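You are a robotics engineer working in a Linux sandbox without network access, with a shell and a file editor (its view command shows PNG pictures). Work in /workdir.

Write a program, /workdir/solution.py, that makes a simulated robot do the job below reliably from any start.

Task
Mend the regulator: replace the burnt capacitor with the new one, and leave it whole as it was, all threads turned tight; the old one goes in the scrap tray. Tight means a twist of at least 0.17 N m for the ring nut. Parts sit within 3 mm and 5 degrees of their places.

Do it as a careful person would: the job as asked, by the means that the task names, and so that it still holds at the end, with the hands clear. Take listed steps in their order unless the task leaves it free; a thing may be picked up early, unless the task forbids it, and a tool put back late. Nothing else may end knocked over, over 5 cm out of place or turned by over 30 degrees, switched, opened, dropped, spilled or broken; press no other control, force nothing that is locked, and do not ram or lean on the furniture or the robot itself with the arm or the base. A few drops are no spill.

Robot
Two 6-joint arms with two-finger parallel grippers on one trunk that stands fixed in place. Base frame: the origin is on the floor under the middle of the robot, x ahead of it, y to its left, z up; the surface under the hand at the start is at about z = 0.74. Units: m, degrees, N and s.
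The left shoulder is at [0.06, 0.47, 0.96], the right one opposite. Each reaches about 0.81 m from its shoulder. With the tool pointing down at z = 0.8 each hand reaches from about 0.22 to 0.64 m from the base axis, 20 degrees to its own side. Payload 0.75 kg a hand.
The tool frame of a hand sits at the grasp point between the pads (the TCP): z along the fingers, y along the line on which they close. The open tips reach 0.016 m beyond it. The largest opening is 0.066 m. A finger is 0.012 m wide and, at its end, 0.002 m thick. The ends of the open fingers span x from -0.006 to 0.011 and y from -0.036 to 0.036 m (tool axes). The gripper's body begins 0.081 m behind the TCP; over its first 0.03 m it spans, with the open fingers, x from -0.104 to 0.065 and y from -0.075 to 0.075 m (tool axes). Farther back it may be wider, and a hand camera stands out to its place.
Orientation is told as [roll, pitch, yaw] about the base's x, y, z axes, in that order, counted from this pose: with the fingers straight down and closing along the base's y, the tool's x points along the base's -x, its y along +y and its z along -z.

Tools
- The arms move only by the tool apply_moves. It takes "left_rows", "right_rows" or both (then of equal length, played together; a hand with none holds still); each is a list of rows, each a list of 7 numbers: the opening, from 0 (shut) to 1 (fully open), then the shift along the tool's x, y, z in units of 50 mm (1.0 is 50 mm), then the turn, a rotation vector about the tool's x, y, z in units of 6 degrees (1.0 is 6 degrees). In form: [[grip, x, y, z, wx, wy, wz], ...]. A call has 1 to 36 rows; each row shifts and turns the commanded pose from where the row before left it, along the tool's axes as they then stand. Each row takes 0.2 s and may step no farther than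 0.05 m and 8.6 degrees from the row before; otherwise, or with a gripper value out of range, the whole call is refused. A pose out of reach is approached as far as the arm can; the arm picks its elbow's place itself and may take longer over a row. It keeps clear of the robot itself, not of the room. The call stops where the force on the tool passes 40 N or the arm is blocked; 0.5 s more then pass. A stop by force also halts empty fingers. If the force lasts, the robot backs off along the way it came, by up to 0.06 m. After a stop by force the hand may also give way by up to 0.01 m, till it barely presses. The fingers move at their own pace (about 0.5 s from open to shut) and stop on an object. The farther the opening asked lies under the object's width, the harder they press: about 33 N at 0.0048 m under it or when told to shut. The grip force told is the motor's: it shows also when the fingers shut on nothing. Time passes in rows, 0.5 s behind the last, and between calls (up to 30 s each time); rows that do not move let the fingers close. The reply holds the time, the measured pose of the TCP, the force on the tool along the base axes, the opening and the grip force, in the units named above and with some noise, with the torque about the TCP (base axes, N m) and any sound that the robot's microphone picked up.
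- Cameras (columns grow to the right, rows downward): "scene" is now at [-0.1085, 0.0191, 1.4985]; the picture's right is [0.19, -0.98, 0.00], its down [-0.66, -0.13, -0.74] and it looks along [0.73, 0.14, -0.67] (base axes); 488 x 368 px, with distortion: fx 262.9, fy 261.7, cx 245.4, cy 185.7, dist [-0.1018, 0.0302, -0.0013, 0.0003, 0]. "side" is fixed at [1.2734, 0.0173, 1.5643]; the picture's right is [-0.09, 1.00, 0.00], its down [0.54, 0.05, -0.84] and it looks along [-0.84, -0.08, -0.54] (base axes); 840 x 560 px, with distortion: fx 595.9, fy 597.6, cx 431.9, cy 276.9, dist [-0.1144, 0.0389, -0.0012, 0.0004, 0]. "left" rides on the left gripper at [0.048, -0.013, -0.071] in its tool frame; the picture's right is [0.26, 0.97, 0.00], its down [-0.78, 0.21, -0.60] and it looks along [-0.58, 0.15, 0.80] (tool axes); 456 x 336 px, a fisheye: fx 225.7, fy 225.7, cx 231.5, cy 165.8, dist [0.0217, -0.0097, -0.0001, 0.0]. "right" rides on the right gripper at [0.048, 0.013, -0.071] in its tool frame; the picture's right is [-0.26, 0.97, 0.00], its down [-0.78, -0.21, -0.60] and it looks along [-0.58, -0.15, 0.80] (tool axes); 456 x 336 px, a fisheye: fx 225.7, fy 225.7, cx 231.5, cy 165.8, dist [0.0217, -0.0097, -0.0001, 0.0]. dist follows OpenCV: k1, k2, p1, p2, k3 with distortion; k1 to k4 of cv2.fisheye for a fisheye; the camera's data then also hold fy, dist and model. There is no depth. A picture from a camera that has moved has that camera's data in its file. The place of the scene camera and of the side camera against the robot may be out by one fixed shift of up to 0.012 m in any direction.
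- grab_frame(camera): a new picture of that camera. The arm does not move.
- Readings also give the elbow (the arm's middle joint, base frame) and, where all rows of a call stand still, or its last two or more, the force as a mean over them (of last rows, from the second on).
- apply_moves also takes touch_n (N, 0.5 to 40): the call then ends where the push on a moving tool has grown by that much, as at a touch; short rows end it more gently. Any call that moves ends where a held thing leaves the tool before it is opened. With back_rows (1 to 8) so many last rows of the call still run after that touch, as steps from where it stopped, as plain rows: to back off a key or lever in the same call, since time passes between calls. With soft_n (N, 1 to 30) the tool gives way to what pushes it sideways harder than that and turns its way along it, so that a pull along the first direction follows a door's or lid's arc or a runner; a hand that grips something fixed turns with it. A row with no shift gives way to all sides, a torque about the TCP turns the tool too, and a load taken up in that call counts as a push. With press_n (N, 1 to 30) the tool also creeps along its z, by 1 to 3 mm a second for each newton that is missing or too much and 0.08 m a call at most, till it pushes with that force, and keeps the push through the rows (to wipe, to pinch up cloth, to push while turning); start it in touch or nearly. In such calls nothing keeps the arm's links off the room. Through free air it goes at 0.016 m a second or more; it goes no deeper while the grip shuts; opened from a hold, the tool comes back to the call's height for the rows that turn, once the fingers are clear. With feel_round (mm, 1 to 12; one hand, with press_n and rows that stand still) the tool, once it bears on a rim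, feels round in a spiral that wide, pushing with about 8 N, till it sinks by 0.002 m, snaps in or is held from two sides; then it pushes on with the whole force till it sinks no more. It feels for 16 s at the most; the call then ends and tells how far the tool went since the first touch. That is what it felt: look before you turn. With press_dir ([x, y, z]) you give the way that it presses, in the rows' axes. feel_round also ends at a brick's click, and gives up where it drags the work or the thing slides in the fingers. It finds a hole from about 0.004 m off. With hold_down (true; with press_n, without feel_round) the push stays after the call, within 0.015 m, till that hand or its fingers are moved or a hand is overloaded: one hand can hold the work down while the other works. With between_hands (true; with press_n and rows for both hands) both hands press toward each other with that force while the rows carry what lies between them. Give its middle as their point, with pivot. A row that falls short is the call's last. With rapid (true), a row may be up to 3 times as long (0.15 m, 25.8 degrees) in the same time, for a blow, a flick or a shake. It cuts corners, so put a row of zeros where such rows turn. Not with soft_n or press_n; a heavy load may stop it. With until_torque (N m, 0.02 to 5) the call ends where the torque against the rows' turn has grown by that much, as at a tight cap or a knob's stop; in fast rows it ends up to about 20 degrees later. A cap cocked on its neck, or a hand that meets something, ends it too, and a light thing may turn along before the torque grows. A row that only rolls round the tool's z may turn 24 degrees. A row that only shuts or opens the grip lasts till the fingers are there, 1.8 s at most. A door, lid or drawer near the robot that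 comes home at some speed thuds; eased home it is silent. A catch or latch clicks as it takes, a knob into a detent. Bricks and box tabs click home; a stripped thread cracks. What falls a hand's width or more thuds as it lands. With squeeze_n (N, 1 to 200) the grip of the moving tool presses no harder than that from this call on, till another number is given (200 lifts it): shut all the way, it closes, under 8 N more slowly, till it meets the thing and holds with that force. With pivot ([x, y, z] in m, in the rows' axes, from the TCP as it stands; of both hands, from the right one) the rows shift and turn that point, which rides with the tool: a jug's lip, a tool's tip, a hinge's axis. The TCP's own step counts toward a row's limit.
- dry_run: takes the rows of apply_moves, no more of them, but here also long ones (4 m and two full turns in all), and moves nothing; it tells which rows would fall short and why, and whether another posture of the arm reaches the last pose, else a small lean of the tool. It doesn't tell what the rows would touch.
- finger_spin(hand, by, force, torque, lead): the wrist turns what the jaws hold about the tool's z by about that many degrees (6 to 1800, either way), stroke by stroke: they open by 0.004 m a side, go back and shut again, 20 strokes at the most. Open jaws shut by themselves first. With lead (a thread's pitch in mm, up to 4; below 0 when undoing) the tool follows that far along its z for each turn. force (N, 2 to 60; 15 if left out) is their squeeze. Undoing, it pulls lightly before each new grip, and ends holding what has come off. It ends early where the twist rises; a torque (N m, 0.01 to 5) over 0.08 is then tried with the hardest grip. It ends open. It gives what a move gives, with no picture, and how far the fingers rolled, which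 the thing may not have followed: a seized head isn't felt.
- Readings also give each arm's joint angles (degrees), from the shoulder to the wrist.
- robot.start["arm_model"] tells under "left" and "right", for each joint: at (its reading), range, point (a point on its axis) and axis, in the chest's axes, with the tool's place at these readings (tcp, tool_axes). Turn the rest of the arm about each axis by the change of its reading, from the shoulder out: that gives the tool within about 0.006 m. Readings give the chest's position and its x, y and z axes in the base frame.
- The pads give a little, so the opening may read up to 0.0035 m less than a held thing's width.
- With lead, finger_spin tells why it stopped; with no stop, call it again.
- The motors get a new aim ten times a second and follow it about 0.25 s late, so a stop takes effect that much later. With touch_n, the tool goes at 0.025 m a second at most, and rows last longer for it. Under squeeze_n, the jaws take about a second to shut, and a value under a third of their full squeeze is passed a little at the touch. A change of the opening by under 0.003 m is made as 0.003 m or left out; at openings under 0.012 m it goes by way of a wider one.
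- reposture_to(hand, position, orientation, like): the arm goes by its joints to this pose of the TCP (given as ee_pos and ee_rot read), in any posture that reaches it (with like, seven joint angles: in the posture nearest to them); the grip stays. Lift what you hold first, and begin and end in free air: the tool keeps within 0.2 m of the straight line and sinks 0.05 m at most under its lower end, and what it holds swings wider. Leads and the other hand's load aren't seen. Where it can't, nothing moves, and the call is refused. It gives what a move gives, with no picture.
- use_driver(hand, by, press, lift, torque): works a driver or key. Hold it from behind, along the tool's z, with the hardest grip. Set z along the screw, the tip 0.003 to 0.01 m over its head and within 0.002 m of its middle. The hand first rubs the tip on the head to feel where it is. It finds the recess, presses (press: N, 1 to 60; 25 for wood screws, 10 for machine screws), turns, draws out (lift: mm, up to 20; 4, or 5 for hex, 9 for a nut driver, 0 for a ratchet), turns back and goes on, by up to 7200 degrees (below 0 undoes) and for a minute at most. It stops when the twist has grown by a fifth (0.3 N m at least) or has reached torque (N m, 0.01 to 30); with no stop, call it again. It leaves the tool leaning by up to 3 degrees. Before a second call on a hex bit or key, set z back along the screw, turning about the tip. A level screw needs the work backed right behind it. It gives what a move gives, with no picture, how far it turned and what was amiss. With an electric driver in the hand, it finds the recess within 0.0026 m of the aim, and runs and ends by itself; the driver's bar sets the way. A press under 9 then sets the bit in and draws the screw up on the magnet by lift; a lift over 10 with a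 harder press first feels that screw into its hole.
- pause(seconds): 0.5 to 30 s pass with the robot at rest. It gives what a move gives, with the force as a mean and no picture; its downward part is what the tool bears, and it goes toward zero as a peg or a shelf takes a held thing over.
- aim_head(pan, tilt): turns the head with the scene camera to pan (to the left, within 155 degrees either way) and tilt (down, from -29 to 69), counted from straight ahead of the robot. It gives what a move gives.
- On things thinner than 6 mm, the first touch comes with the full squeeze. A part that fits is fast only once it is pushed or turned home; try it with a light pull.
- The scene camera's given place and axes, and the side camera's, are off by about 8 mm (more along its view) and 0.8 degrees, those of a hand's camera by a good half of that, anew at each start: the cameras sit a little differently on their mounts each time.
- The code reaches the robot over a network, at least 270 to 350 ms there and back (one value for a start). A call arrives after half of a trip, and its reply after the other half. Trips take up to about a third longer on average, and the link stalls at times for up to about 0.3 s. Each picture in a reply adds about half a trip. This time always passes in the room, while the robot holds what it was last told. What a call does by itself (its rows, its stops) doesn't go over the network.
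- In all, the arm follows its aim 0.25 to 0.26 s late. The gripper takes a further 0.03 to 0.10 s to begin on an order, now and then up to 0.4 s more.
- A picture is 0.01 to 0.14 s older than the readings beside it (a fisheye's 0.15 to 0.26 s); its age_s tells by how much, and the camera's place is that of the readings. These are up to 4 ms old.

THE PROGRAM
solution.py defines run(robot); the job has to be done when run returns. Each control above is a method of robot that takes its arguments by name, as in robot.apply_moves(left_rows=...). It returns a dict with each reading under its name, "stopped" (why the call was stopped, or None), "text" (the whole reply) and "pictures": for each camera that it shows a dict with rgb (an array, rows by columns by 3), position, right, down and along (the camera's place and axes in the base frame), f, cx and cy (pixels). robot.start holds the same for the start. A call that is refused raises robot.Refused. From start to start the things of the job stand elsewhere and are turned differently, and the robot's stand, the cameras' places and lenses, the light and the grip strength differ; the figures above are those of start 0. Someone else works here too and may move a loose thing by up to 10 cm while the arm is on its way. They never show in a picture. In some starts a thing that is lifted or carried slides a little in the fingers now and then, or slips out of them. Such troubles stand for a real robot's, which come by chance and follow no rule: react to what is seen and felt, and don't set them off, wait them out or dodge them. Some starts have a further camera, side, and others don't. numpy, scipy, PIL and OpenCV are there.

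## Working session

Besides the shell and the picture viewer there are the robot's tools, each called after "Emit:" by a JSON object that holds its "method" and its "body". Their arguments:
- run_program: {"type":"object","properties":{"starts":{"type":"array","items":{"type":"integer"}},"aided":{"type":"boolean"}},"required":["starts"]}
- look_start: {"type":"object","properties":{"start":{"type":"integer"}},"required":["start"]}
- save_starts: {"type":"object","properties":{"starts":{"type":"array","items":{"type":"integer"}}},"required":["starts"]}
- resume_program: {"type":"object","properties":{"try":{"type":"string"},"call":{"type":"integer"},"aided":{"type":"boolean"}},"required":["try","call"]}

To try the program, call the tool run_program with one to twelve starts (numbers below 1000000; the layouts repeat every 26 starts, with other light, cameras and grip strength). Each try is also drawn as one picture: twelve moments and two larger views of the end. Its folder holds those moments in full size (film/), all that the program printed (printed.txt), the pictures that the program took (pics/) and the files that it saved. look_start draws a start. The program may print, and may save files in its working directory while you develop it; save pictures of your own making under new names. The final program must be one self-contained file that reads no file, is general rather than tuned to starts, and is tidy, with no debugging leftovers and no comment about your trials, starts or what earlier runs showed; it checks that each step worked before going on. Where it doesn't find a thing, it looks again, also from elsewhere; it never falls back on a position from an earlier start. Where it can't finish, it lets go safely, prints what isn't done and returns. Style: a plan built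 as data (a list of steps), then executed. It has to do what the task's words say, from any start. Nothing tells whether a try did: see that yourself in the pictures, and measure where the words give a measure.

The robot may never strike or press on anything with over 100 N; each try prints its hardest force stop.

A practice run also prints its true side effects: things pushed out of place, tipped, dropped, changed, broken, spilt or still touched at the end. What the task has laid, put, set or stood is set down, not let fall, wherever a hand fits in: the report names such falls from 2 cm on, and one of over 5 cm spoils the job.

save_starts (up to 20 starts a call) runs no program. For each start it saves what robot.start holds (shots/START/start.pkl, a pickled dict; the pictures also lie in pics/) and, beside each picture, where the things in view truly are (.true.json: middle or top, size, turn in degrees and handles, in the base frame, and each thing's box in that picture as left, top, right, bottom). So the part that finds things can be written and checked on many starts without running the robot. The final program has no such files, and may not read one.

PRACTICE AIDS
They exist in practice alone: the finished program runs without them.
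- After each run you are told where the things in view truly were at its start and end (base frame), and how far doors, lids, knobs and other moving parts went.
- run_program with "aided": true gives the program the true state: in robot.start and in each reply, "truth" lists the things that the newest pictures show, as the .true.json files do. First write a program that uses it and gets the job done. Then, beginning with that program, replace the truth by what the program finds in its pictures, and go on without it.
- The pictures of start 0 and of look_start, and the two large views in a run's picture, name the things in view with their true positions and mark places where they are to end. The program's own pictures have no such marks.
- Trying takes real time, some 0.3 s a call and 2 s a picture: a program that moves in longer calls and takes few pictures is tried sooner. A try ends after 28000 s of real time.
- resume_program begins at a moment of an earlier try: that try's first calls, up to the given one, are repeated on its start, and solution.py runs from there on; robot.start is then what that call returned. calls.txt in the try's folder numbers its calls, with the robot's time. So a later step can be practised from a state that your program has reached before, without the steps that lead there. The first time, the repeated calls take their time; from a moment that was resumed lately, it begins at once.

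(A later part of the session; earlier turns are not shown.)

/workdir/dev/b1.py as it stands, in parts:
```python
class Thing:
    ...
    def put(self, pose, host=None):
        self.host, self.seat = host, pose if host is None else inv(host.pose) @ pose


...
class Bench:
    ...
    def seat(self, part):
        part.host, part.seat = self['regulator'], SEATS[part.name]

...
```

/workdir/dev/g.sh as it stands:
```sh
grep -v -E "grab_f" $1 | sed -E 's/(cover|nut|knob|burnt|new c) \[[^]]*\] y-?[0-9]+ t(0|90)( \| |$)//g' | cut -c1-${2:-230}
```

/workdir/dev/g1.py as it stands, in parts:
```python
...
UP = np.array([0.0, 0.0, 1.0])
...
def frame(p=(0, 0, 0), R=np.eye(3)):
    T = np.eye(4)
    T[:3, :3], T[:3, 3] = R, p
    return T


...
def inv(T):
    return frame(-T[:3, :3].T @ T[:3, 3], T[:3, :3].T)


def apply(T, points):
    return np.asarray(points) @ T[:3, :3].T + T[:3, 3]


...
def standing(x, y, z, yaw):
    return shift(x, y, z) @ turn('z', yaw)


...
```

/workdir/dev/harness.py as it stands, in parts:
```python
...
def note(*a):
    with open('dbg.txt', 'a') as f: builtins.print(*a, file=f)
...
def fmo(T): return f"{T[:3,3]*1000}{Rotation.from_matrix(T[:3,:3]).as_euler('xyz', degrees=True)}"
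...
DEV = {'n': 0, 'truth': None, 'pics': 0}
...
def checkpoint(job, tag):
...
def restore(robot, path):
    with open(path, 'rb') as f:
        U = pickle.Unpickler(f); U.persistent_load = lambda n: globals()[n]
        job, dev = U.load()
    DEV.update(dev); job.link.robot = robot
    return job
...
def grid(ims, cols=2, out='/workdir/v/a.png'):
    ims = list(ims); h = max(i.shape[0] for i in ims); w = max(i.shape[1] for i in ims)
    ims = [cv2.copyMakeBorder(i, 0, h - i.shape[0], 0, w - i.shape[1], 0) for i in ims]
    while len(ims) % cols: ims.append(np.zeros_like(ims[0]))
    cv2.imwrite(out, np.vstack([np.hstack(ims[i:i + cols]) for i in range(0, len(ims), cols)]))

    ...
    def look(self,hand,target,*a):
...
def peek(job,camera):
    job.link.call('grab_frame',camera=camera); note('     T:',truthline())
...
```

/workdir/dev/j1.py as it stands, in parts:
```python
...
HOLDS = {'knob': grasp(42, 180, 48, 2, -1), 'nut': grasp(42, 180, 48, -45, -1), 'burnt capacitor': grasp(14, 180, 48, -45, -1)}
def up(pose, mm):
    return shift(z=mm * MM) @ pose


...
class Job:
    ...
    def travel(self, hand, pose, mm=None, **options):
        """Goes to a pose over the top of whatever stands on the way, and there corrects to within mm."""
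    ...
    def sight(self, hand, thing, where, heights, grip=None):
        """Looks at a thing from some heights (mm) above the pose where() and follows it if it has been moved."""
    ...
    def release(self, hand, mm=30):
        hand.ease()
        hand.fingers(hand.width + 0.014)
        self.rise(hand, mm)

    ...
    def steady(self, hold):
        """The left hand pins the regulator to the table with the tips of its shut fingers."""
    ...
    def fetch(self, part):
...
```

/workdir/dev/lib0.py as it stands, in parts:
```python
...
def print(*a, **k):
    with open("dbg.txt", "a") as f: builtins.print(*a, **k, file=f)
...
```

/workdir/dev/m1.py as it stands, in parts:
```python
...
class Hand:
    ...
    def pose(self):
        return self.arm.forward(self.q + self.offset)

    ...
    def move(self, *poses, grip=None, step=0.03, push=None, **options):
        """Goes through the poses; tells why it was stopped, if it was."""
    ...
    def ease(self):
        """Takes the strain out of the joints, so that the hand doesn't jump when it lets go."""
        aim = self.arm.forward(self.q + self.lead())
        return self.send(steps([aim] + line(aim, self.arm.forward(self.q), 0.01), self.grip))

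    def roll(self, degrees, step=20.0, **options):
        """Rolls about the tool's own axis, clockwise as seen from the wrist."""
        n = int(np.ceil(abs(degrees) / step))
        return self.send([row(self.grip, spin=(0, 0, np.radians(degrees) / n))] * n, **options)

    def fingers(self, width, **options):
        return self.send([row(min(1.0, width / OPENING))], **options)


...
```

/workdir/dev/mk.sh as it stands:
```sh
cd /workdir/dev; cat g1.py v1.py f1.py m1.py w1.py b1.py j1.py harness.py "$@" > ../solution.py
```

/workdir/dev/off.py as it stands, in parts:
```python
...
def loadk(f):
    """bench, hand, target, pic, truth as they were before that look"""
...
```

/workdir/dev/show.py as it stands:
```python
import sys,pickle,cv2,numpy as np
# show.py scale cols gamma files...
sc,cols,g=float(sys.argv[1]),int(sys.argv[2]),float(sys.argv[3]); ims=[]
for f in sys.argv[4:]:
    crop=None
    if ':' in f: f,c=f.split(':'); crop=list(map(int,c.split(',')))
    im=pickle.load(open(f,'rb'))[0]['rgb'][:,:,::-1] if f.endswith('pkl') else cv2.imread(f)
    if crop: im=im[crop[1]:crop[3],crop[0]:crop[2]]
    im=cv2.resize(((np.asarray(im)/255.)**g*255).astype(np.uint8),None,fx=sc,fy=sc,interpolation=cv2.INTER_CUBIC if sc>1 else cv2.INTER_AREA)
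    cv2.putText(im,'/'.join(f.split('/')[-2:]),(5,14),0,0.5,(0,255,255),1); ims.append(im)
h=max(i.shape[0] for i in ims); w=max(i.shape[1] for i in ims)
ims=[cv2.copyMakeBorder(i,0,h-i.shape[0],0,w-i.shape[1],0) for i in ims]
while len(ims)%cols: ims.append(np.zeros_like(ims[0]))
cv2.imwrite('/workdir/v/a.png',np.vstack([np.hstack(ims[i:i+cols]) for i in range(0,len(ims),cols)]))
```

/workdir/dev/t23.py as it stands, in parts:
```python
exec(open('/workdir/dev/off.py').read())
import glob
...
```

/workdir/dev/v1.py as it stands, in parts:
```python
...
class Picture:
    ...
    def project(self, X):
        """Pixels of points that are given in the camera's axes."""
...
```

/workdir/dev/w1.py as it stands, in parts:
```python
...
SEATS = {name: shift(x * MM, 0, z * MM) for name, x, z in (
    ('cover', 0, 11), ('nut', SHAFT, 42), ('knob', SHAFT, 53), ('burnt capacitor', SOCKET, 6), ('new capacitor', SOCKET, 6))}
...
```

View /workdir/v/a.png

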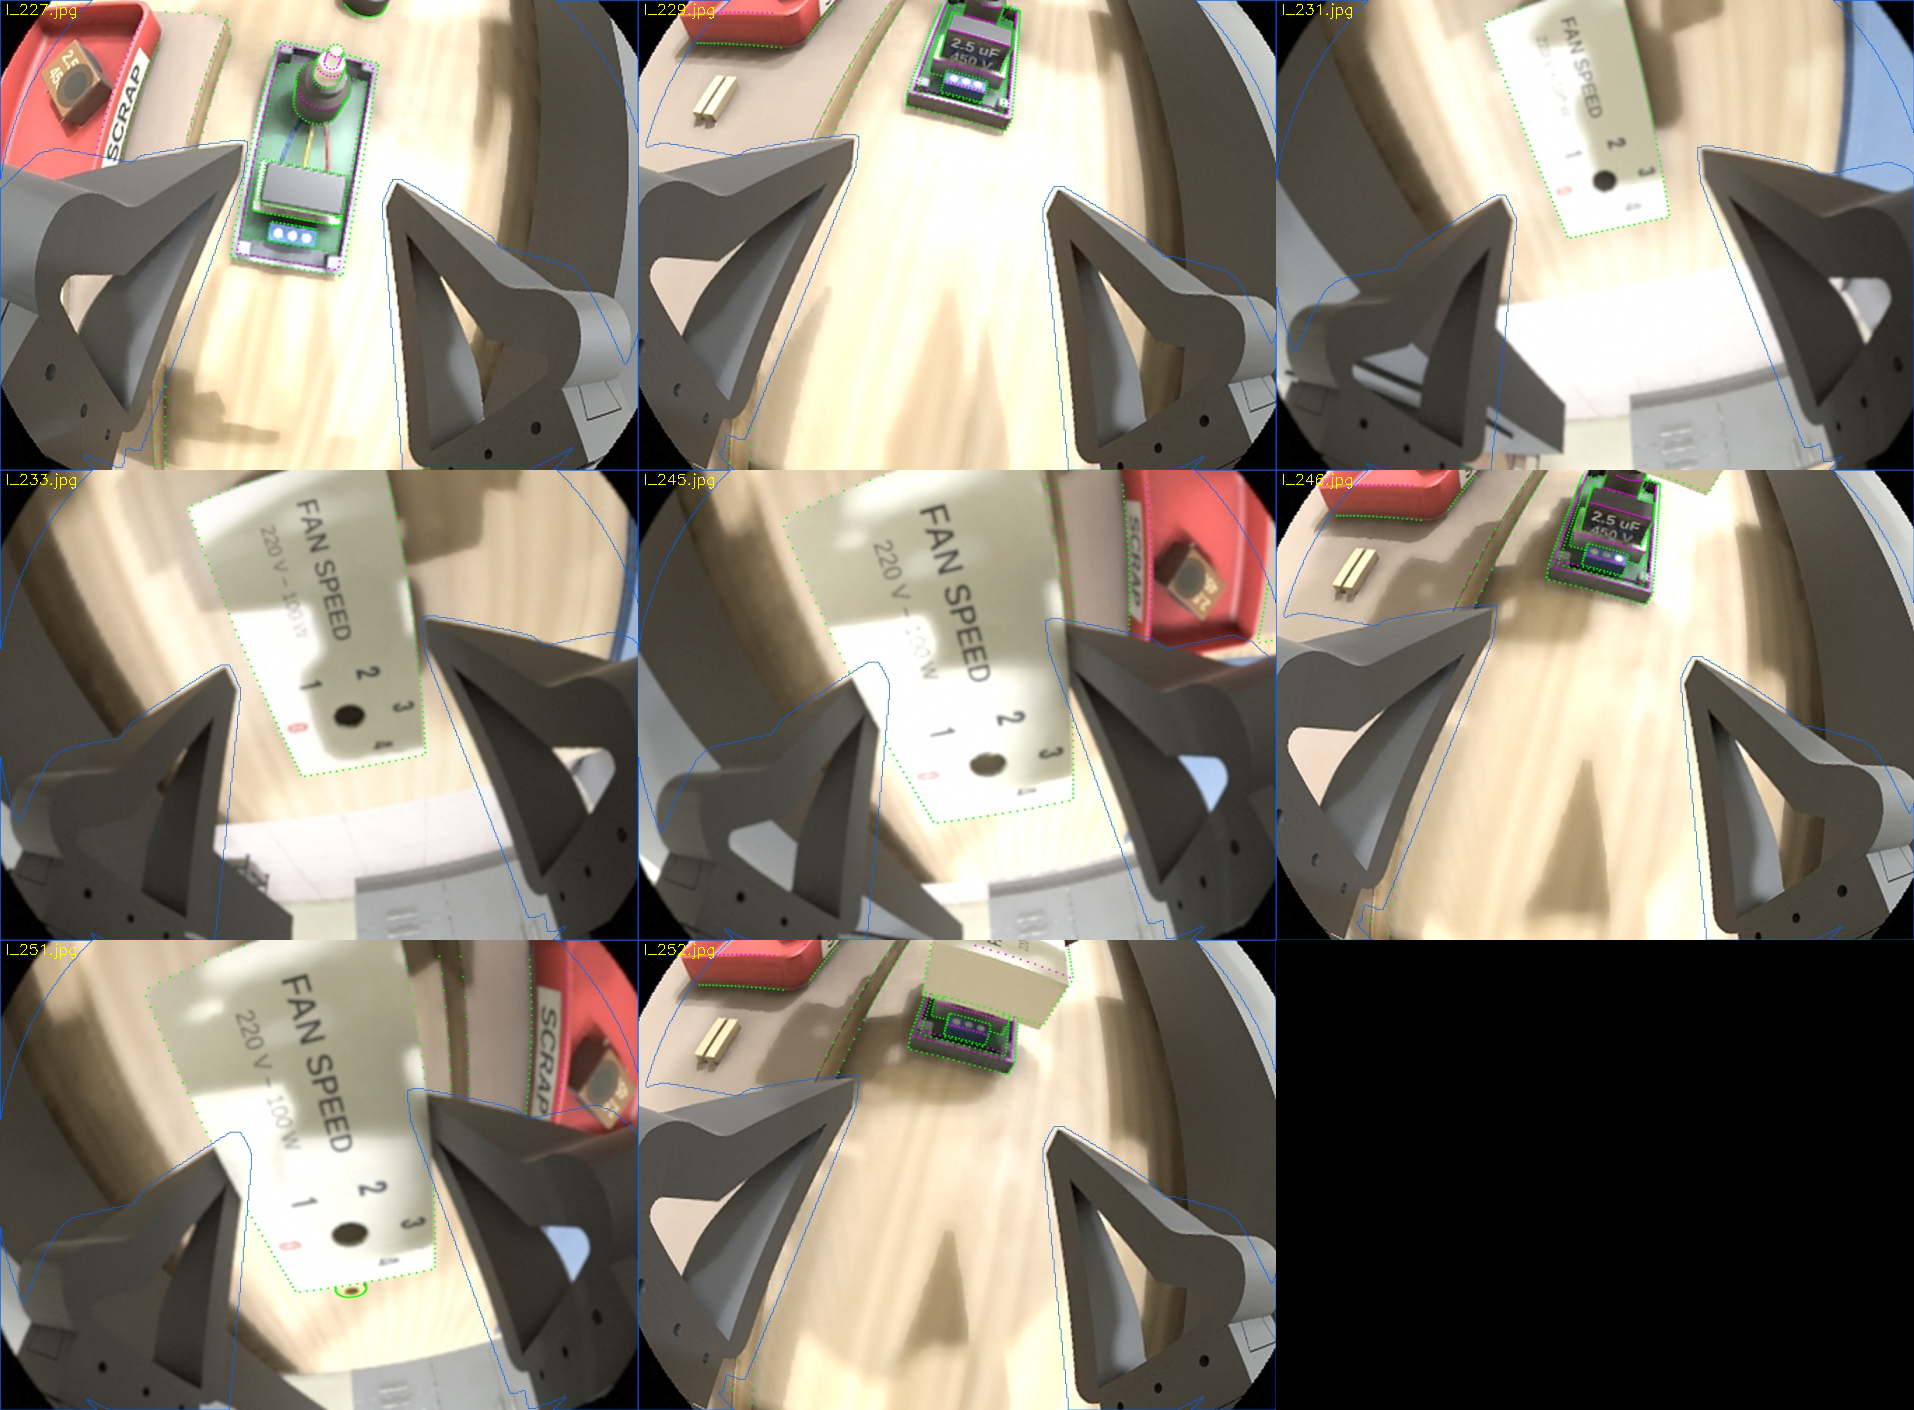

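```bash
cd /workdir; cat > dev/x1.py <<'EOF'
def run(robot):
    j=restore(robot,'/workdir/runs/022_start0/ck_252_hover.pkl'); L,R=j.left,j.right; b=j.bench
    part=b['cover']; hand=R
    where=lambda: j.regulator.pose@SEATS[part.name]@inv(part.seat)
    rel=lambda: note('   at',fmo(inv(j.regulator.pose@SEATS[part.name])@part.pose))
    R.move(up(where(),10),step=0.003); rel()
    for f in (3,6):
        hand.move(frame(np.r_[where()[:2,3],hand.pose[2,3]-.003],where()[:3,:3]),push=-f*UP); rel(); peek(j,'left')
    b.seat(part); j.release(hand,45); b.look(hand,j.regulator)
    j.steady(HOLDS['nut'])
    part=b['nut']
    j.fetch(part); DEV.pop('pic',None); checkpoint(j,'nut')
    j.sight(R,j.regulator,where,(60,28)); rel(); DEV.pop('pic',None); checkpoint(j,'hover')
    j.travel(R,up(where(),25),1.2); rel()
    j.travel(R,up(where(),14),0.6,step=0.003); rel(); peek(j,'left'); peek(j,'right')
    hand.move(up(where(),9),step=0.002,push=-3*UP); rel(); peek(j,'left'); checkpoint(j,'on')
    for i in range(2):
        hand.roll(-90,step=15); rel(); peek(j,'left')
    for i in range(3):
        hand.roll(60,step=15); rel(); peek(j,'left')
    hand.ease(); hand.fingers(0.036); peek(j,'left'); peek(j,'right')
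EOF
sh dev/mk.sh x1.py
```

```text
(no output)
```

Emit:
{"method": "resume_program", "body": {"try": "022_start0", "call": 252, "aided": true}}

```text
start 0: the program crashed; ended at 540 s after 31 calls; force stops 0; side effects: regulator base was pushed out of place; regulator cover is still touched; picture: runs/023_start0/film.png
truly, at the start (base frame, m): regulator cover middle [0.442, 0.215, 0.79], turned -90.0 degrees; new capacitor middle [0.427, 0.075, 0.781], turned -90.0 degrees; ring nut middle [0.442, 0.185, 0.81], turned -90.0 degrees; speed knob middle [0.442, 0.185, 0.825], turned -90.0 degrees; scrap tray top [0.442, -0.02, 0.768], turned -90.0 degrees; scrap tray middle [0.442, -0.02, 0.776], turned -90.0 degrees; regulator base middle [0.442, 0.215, 0.795], turned -90.0 degrees; brown job board middle [0.527, 0.215, 0.755], turned -90.0 degrees
truly, at the end (base frame, m): regulator cover middle [0.307, -0.023, 0.766], turned -89.0 degrees; new capacitor middle [0.307, -0.001, 0.761], turned -89.0 degrees; ring nut middle [0.289, -0.196, 0.744], turned -99.0 degrees; speed knob middle [0.295, -0.139, 0.748], turned -94.0 degrees; burnt capacitor middle [0.434, -0.031, 0.777], turned -118.0 degrees; scrap tray top [0.442, -0.02, 0.768], turned -90.0 degrees; regulator base middle [0.307, -0.023, 0.771], turned -89.0 degrees; scrap tray middle [0.442, -0.02, 0.776], turned -90.0 degrees; brown job board middle [0.527, 0.215, 0.755], turned -90.0 degrees
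Traceback (most recent call last):
  File "solution.py", line 1204, in run
    j.fetch(part); DEV.pop('pic',None); checkpoint(j,'nut')
    ~~~~~~~^^^^^^
  File "solution.py", line 1089, in fetch
    self.take(hand, part, grip)
    ~~~~~~~~~^^^^^^^^^^^^^^^^^^
  File "solution.py", line 968, in take
    self.reach(hand, thing, grip)
    ~~~~~~~~~~^^^^^^^^^^^^^^^^^^^
  File "solution.py", line 961, in reach
    self.sight(hand, thing, where, (top + 55, max(top, 15) + 8), grip=1.0)
    ~~~~~~~~~~^^^^^^^^^^^^^^^^^^^^^^^^^^^^^^^^^^^^^^^^^^^^^^^^^^^^^^^^^^^^
  File "solution.py", line 927, in sight
    self.look_around(hand, thing.root, where)
    ~~~~~~~~~~~~~~~~^^^^^^^^^^^^^^^^^^^^^^^^^
  File "solution.py", line 941, in look_around
    raise Trouble(f'the {thing.name} was not found')
<run_path>.Trouble: the nut was not found
```

```bash
cd /workdir; sh dev/g.sh runs/023*/dbg.txt 260; cd runs/023*; ls pics | tail -20; python ../../dev/show.py 0.7 3 1 l_*.jpg
```

```text
#253 apply_ t=490.6 R11 [311.7 -26.7 789.8][  0.2  -0.5 -88.3] F[-2.3 -2.9  3.8] T[-32   0   4] w56.8 g33   
   at [ 1.3 -1.6  8. ][-0.1 -0.2  0.3]
#254 apply_ t=492.6 R6 [312.3 -25.2 785.6][ -0.   -0.3 -88.7] F[-1.  -2.5  6.4] T[-16  18   4] w56.8 g33   
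   at [-0.4 -1.   3.8][-0.3  0.1 -0.1]
     T: cover seat[0 0 0] y0 t1 | new c seat[ 0 -1 -1] y0 t0 | regul [307 -23 740] y-89 t0
#256 apply_ t=495.3 R7 [312.5 -25.2 785.2][  0.2   0.  -88.6] F[-3.2 -5.1 13.1] T[29 29 -5] w56.8 g33   
   at [-0.5 -0.8  3.3][-0.1  0.4 -0. ]
     T: cover seat[0 0 0] y0 t1 | new c seat[ 0  0 -1] y0 t0 | regul [307 -23 740] y-89 t0
#258 apply_ t=497.2 R3 [312.5 -25.2 785.6][  0.3  -0.2 -88.6] F[ 3.9  6.5 -2.8] T[-16  26  -5] w56.8 g33   
#259 apply_ t=498.2 R1 [312.9 -25.2 785.7][  0.4  -0.2 -88.7] F[ 3.6  6.8 -2.9] T[-24  25  -6] w66.0 g0   
#260 apply_ t=500.6 R8 [313.  -24.1 829.4][  0.3  -0.2 -88.7] F[ 0.2  2.1 -7.6] T[ 24 -24   3] w66.0 g0   
     T: cover seat[0 0 0] y0 t0 | new c seat[ 0  0 -1] y0 t0 | regul [307 -23 740] y-89 t0
     look right regulator True {'board': 0.89, 'tray': 0.51, 'regul': 0.67, 'nut': 0.72, 'knob': 0.55} off [ 9.1 -8.   0.3 -0.9  1.9 -3.3] rel [ 0.7  1.4 -3.4  0.3 -0.3 -0.3] err [ 5.8 -2.4 -0. ]
#262 apply_ t=503.1 L5 [313.6 114.8 814.5][-0.4 55.3 91.1] F[  7.2  -4.  -10.4] T[-35   7  -9] w65.8 g0   
#263 apply_ t=505.6 L8 [314.2  33.9 837.4][ 0.1 47.7 91.1] F[-3.5  5.4  0.9] T[-24  28 -20] w65.8 g0   
     T: cover seat[0 0 0] y0 t0 | new c seat[ 0  0 -1] y0 t0 | regul [307 -23 740] y-89 t0
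     look left regulator True {'board': 0.53, 'tray': 0.56, 'regul': 0.49} off [ 4.6 -1.  -2.7  1.  -1.8 -0.3] rel [ 0.4  0.5 -0.1 -0.  -0.1 -0.1] err [ 5.8 -2.2 -0.4]
#265 apply_ t=508.0 L4 [313.1  31.4 803.9][ 0.9 47.5 91.6] F[-4.   4.6  4.7] T[ 8 -4 -9] w0.0 g26   
#266 apply_ t=509.8 L5 [311.3  30.6 797.5][-0.  47.8 90.5] F[ 1.6 -2.   3.5] T[ 27 -22  16] w0.0 g26   
#267 apply_ t=512.5 L9 [310.2  30.  793.8][ 0.3 48.6 91. ] F[-1.2 -0.2 18.2] T[ -1 -13  27] w0.0 g25   
#268 apply_ t=515.5 R11 [ 293.3 -198.6  821.6][  0.3   0.8 -89.8] F[1.1 0.9 5.2] T[-29  12   9] w66.0 g0   
     T: cover seat[0 0 0] y0 t0 | new c seat[ 0  0 -1] y0 t0 | regul [307 -23 740] y-89 t0
     search nut [ 292.2 -196.5  740. ][  0.    0.  -69.9] 0.25
     look right nut False {'knob': 0.77} off [ 6.4 -6.6  0.7 -0.2  1.9 -3.4] rel [ 1.1  0.8 -0.   0.   0.5  0.3] err [ 4.2 -2.4  9.1]
#270 apply_ t=518.6 R5 [ 294.6 -197.3  870.6][  0.1   0.4 -90. ] F[ 0.9 -0.7 -7.4] T[ 32 -11 -10] w66.0 g0   
     T: cover seat[0 0 0] y0 t0 | new c seat[ 0  0 -1] y0 t0 | regul [307 -23 740] y-89 t0
     search nut [ 449.1 -284.2  740. ][  0.    0.  -89.9] 0.52
     look right nut True {'nut': 0.48, 'knob': 0.7} off [ 7.  -7.   1.6 -0.1  2.  -3.3] rel [ -86.1 -155.5    0.4    0.     0.    -0.2] err [161.1 -88.9   9.1]
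#272 apply_ t=523.1 R12 [ 448.8 -285.1  818.3][ -0.2   0.  -90.3] F[-8.8 -4.7  2.7] T[ 10 -33   4] w66.0 g0   
     T: cover seat[0 0 0] y0 t0 | new c seat[ 0  0 -1] y0 t0 | regul [307 -23 740] y-89 t0
     search nut [ 560.9 -338.9  740. ][  0.    0.  -79.9] 0.34
     look right nut False {} off [  4.7 -12.    1.    0.7   1.8  -3.4] rel [0. 0. 0. 0. 0. 0.] err [161.1 -88.9   9.1]
#274 apply_ t=526.1 R5 [ 450.3 -285.1  870.1][  0.3   0.2 -90.1] F[ 3.5  2.5 -7.3] T[ 24 -25  -8] w66.0 g0   
     T: cover seat[0 0 0] y0 t0 | new c seat[ 0  0 -1] y0 t0 | regul [307 -23 740] y-89 t0
     search nut [ 294.4 -197.9  740. ][   0.     0.  -127.4] 0.62
     look right nut True {'nut': 0.61, 'knob': 0.81} off [  4.9 -10.3   0.1   0.9   1.7  -3.7] rel [-27.7 177.6  -1.3   0.1   0.1  37. ] err [  3.9  -1.4 -28.4]
#276 apply_ t=530.6 R12 [ 298.1 -204.2  822.4][   0.3   -0.3 -127.1] F[1.6 1.7 2.8] T[-22  25  -8] w66.0 g0   
     T: cover seat[0 0 0] y0 t0 | new c seat[ 0  0 -1] y0 t0 | regul [307 -23 740] y-89 t0
     search nut [ 298.  -194.2  740. ][  0.    0.  -97.4] 0.16
     look right nut False {'regul': 0.82, 'knob': 0.65} off [ 6.6 -7.6  1.4 -0.2  1.8 -3.2] rel [ 1.8  0.4  1.4  0.  -0.2  0.9] err [  3.9  -1.4 -28.4]
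#278 apply_ t=533.2 R5 [ 294.7 -198.   859.7][  -0.6    0.8 -126.6] F[ 4.6  3.9 -5.9] T[  6 -14  10] w66.0 g0   ['right hand out of reach, approached as far as the arm can: row 3 (row 3: joint 6 at its end (1 is at the shoulder); short by 0.013 m and 1.0 degre
     T: cover seat[0 0 0] y0 t0 | new c seat[ 0  0 -1] y0 t0 | regul [307 -23 740] y-89 t0
     search nut [ 169.2 -316.3  740. ][   0.     0.  -102.4] 0.12
     look right nut False {'regul': 0.81, 'knob': 0.76} off [ 6.6 -7.6  1.1 -0.2  1.9 -3.5] rel [ 0.1  0.3 -0.6  0.1 -0.  -0.5] err [  3.9  -1.4 -28.4]
#280 apply_ t=536.0 R8 [ 290.8 -194.5  863.8][  -0.9    0.8 -126.7] F[ 0.4  0.8 -7.9] T[ 20 -26   7] w66.0 g0   ['right hand out of reach, approached as far as the arm can: row 3 (row 3: joint 6 at its end (1 is at the shoulder); short by 0.021 m and 1.0 degre
     T: cover seat[0 0 0] y0 t0 | new c seat[ 0  0 -1] y0 t0 | regul [307 -23 740] y-89 t0
     search nut [ 171.6 -333.7  740. ][   0.     0.  -139.8] 0.14
     look right nut False {'regul': 0.8, 'knob': 0.74} off [ 6.7 -7.4  0.4 -0.2  1.8 -3.4] rel [ 0.   0.  -0.8  0.1  0.   0.1] err [  3.9  -1.4 -28.4]
#282 apply_ t=539.0 R8 [ 263.2 -224.9  890.7][  -1.     0.4 -126.6] F[ 7.2  7.5 -3.3] T[ 22 -21   2] w66.0 g0   ['right hand out of reach, approached as far as the arm can: row 4 (row 4: joint 6 at its end (1 is at the shoulder); short by 0.01 m and 1.0 degree
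     T: cover seat[0 0 0] y0 t0 | new c seat[ 0  0 -1] y0 t0 | regul [307 -23 740] y-89 t0
     search nut [ 298.1 -193.4  740. ][   0.     0.  -127.4] 0.18
     look right nut False {'knob': 0.78} off [ 6.1 -7.7  0.4 -0.3  1.9 -3.5] rel [ 0.7  1.5 -0.3  0.  -0.2 -0.2] err [  3.9  -1.4 -28.4]
307_right.json
307_right.png
310_left.json
310_left.png
315_right.json
315_right.png
317_right.json
317_right.png
319_right.json
319_right.png
321_right.json
321_right.png
324_right.json
324_right.png
326_right.json
326_right.png
328_right.json
328_right.png
330_right.json
330_right.png
```

View /workdir/v/a.png

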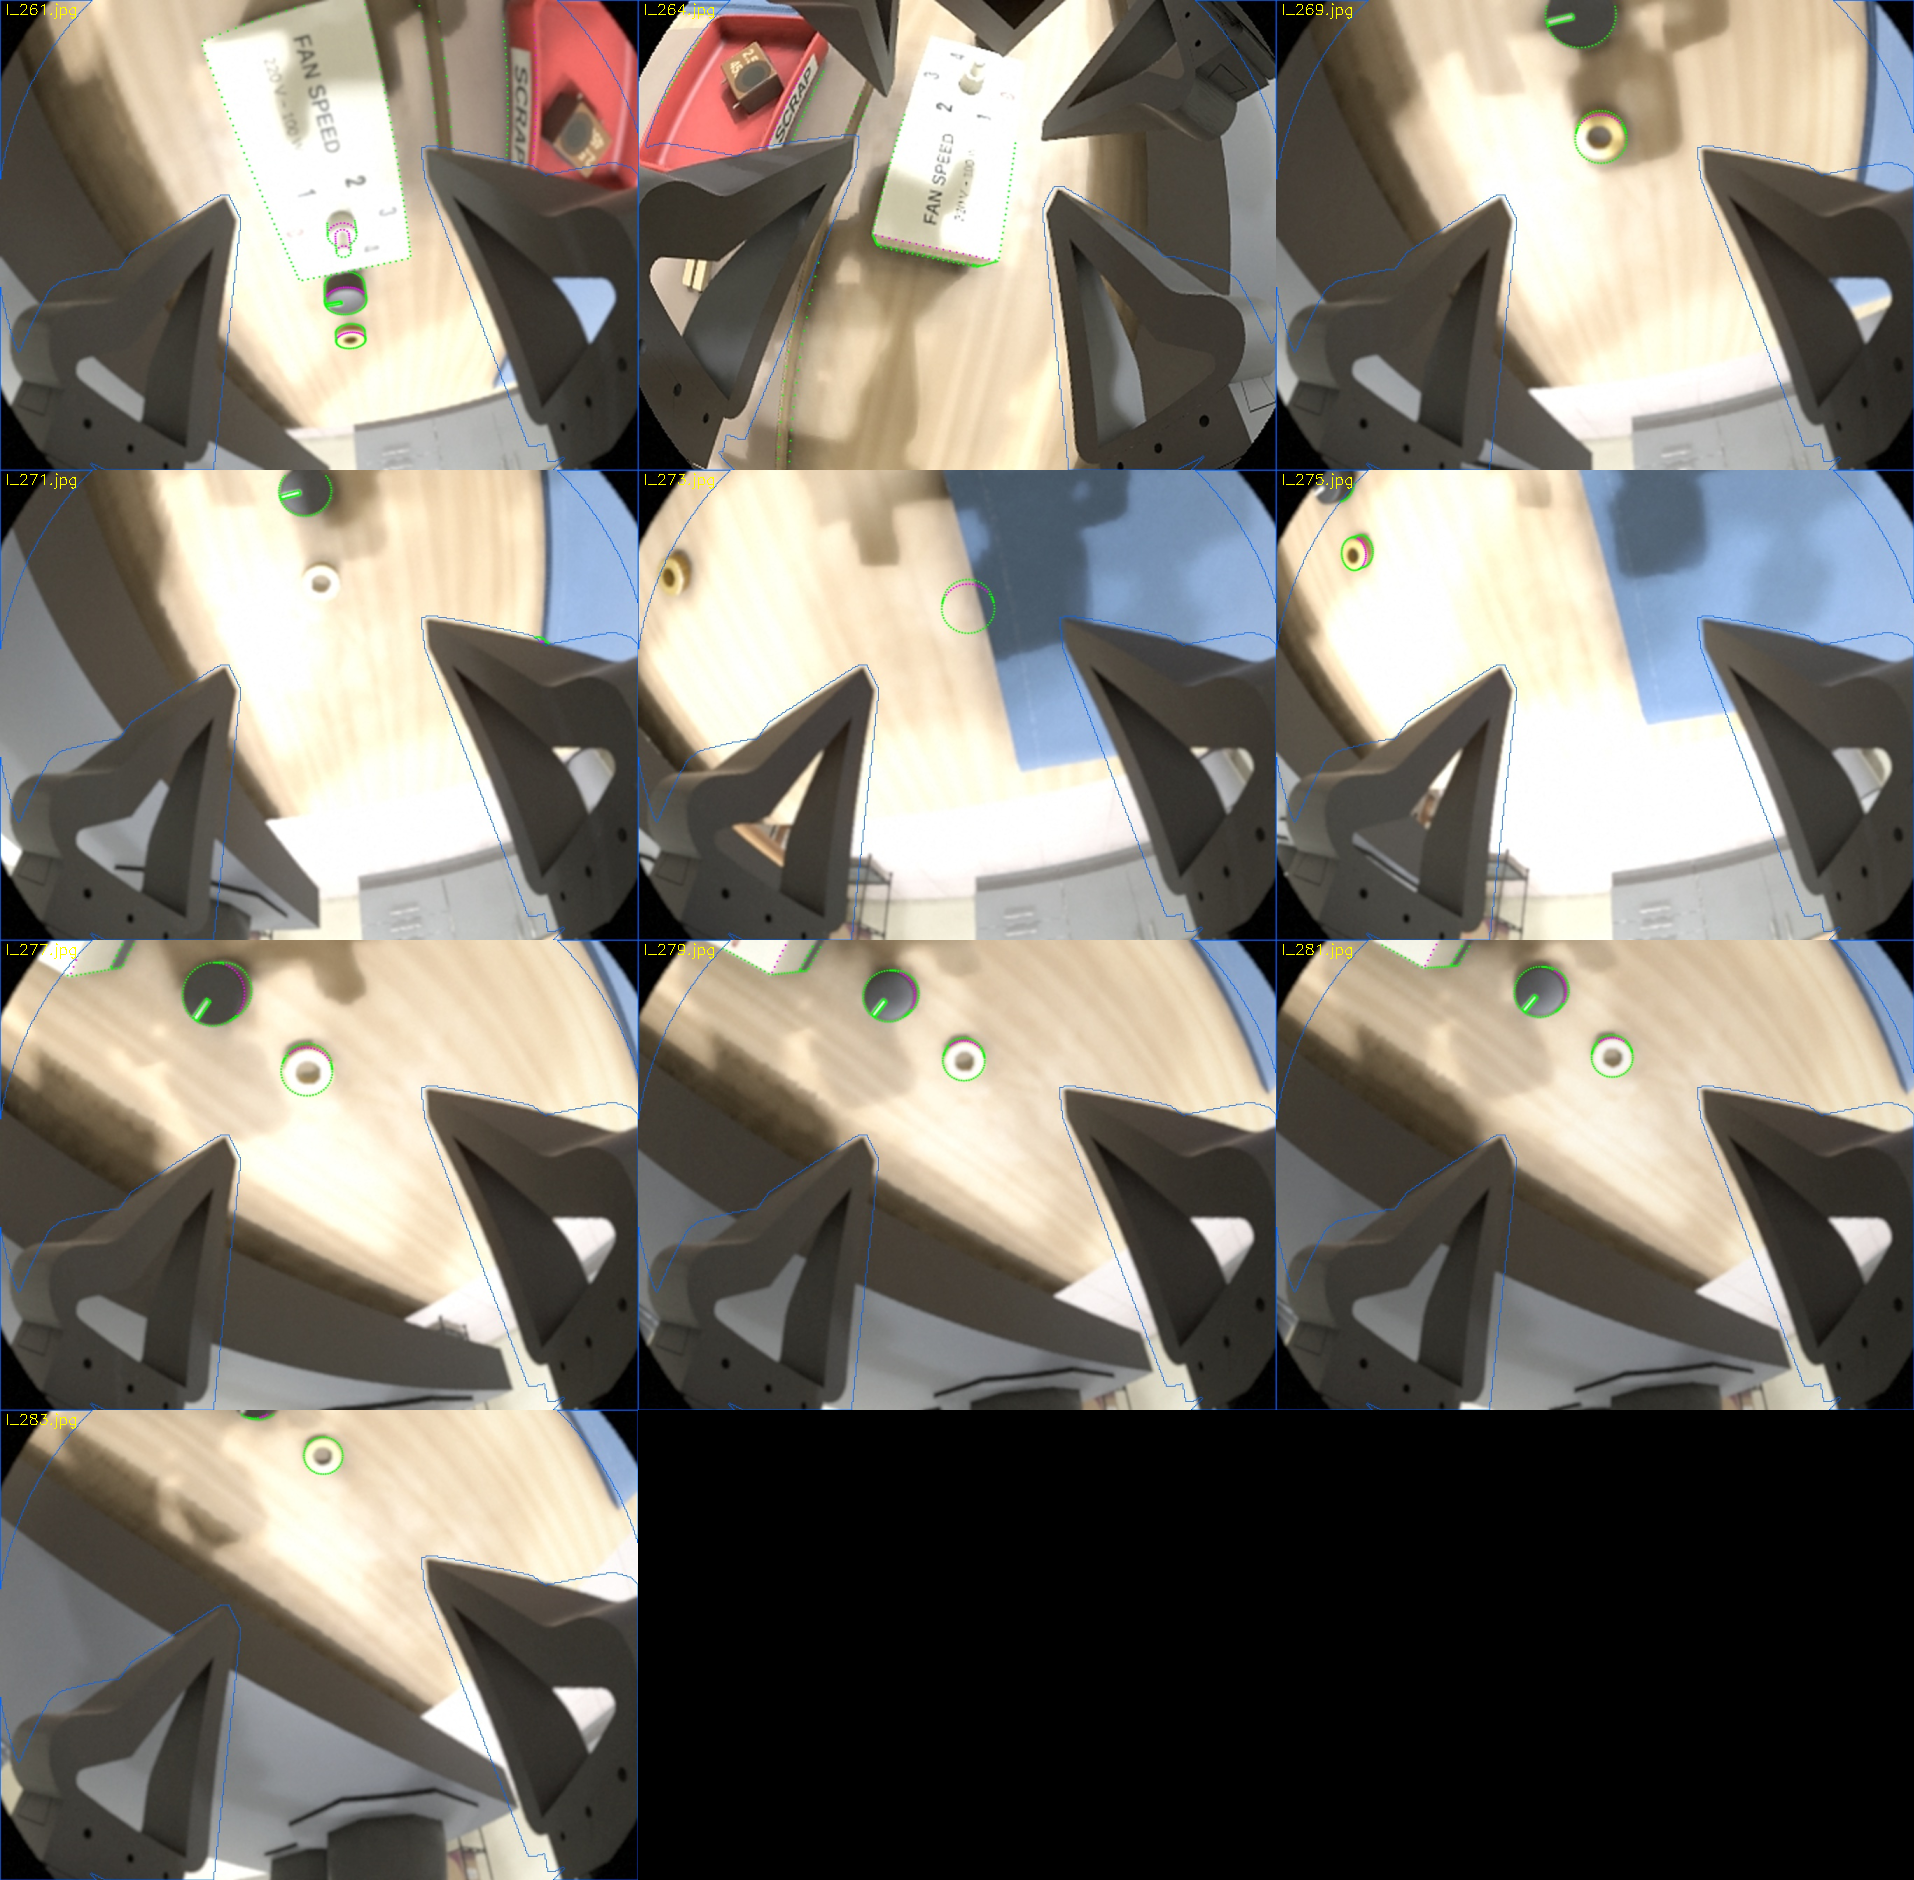

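```bash
cd /workdir; cat > dev/t24.py <<'EOF'
exec(open('/workdir/dev/off.py').read())
import glob
ims=[]
for f in sorted(glob.glob('/workdir/runs/023*/k_*.pkl'))+['/workdir/runs/020_start0/k_%03d.pkl'%i for i in (57,59,91,143,152,154,179)]:
    b,hand,t,pic,tp=loadk(f)
    if hand.side!='right': continue
    nut=b['nut']
    if '023' in f: nut.put(standing(.2935,-.1975,.74,-90))
    uv=pic.project(apply(inv(hand.pose@hand.mount),apply(nut.pose,[0,0,.005])))
    u,v=np.round(uv).astype(int)
    P=cv2.copyMakeBorder(pic.rgb,60,60,60,60,0)
    if not(0<=u<456 and 0<=v<336): continue
    im=cv2.resize(P[v+20:v+100,u+20:u+100,::-1],None,fx=4,fy=4,interpolation=cv2.INTER_CUBIC); cv2.putText(im,f[-7:-4],(4,14),0,.5,(0,0,255)); ims.append(im)
    print(f[-7:-4],pic.rgb[v,max(0,u-24):u+1:4].tolist())
grid(ims,5)
EOF
python dev/t24.py
```

```text
261 [[254, 254, 238], [255, 255, 224], [253, 248, 214], [253, 230, 195], [246, 227, 180], [255, 255, 199], [245, 236, 179]]
269 [[255, 255, 232], [233, 220, 189], [254, 254, 252], [203, 194, 174], [87, 75, 58], [88, 78, 66], [97, 88, 79]]
271 [[253, 253, 250], [255, 255, 241], [255, 255, 248], [255, 255, 252], [167, 152, 126], [183, 165, 139], [184, 166, 140]]
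273 [[243, 217, 180], [242, 215, 179], [236, 208, 169], [226, 200, 158], [216, 186, 109], [212, 183, 106], [224, 194, 114]]
275 [[255, 240, 200], [255, 233, 192], [255, 228, 187], [252, 224, 178], [255, 236, 145], [206, 180, 105], [255, 247, 155]]
277 [[255, 240, 210], [244, 229, 195], [255, 255, 254], [255, 255, 252], [170, 152, 120], [141, 126, 101], [133, 120, 93]]
279 [[253, 236, 208], [247, 229, 202], [220, 203, 170], [255, 254, 241], [245, 241, 231], [170, 154, 130], [166, 150, 125]]
281 [[244, 228, 202], [240, 224, 199], [224, 205, 176], [249, 244, 233], [239, 234, 218], [161, 146, 121], [157, 142, 118]]
283 [[254, 242, 211], [254, 233, 204], [224, 209, 164], [255, 255, 217], [175, 160, 135], [170, 152, 132], [160, 143, 124]]
057 [[255, 254, 254], [255, 254, 228], [255, 255, 248], [255, 253, 242], [234, 229, 210], [247, 241, 223], [143, 131, 98]]
059 [[255, 254, 236], [255, 255, 254], [255, 251, 241], [177, 168, 144], [244, 240, 229], [158, 150, 127], [137, 128, 104]]
091 [[255, 255, 245], [255, 255, 255], [255, 255, 254], [199, 194, 170], [106, 96, 68], [86, 76, 51], [72, 64, 43]]
143 [[255, 255, 252], [255, 255, 255], [255, 255, 255], [254, 253, 252], [255, 255, 255], [255, 255, 255], [254, 254, 254]]
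152 [[239, 236, 219], [239, 233, 211], [239, 230, 208], [227, 209, 182], [144, 113, 67], [172, 148, 116], [173, 154, 129]]
154 [[255, 255, 251], [255, 255, 239], [255, 255, 240], [253, 244, 201], [255, 253, 199], [231, 217, 158], [167, 149, 103]]
179 [[255, 255, 252], [255, 255, 242], [255, 255, 242], [254, 253, 230], [255, 255, 253], [137, 118, 90], [133, 99, 40]]
```

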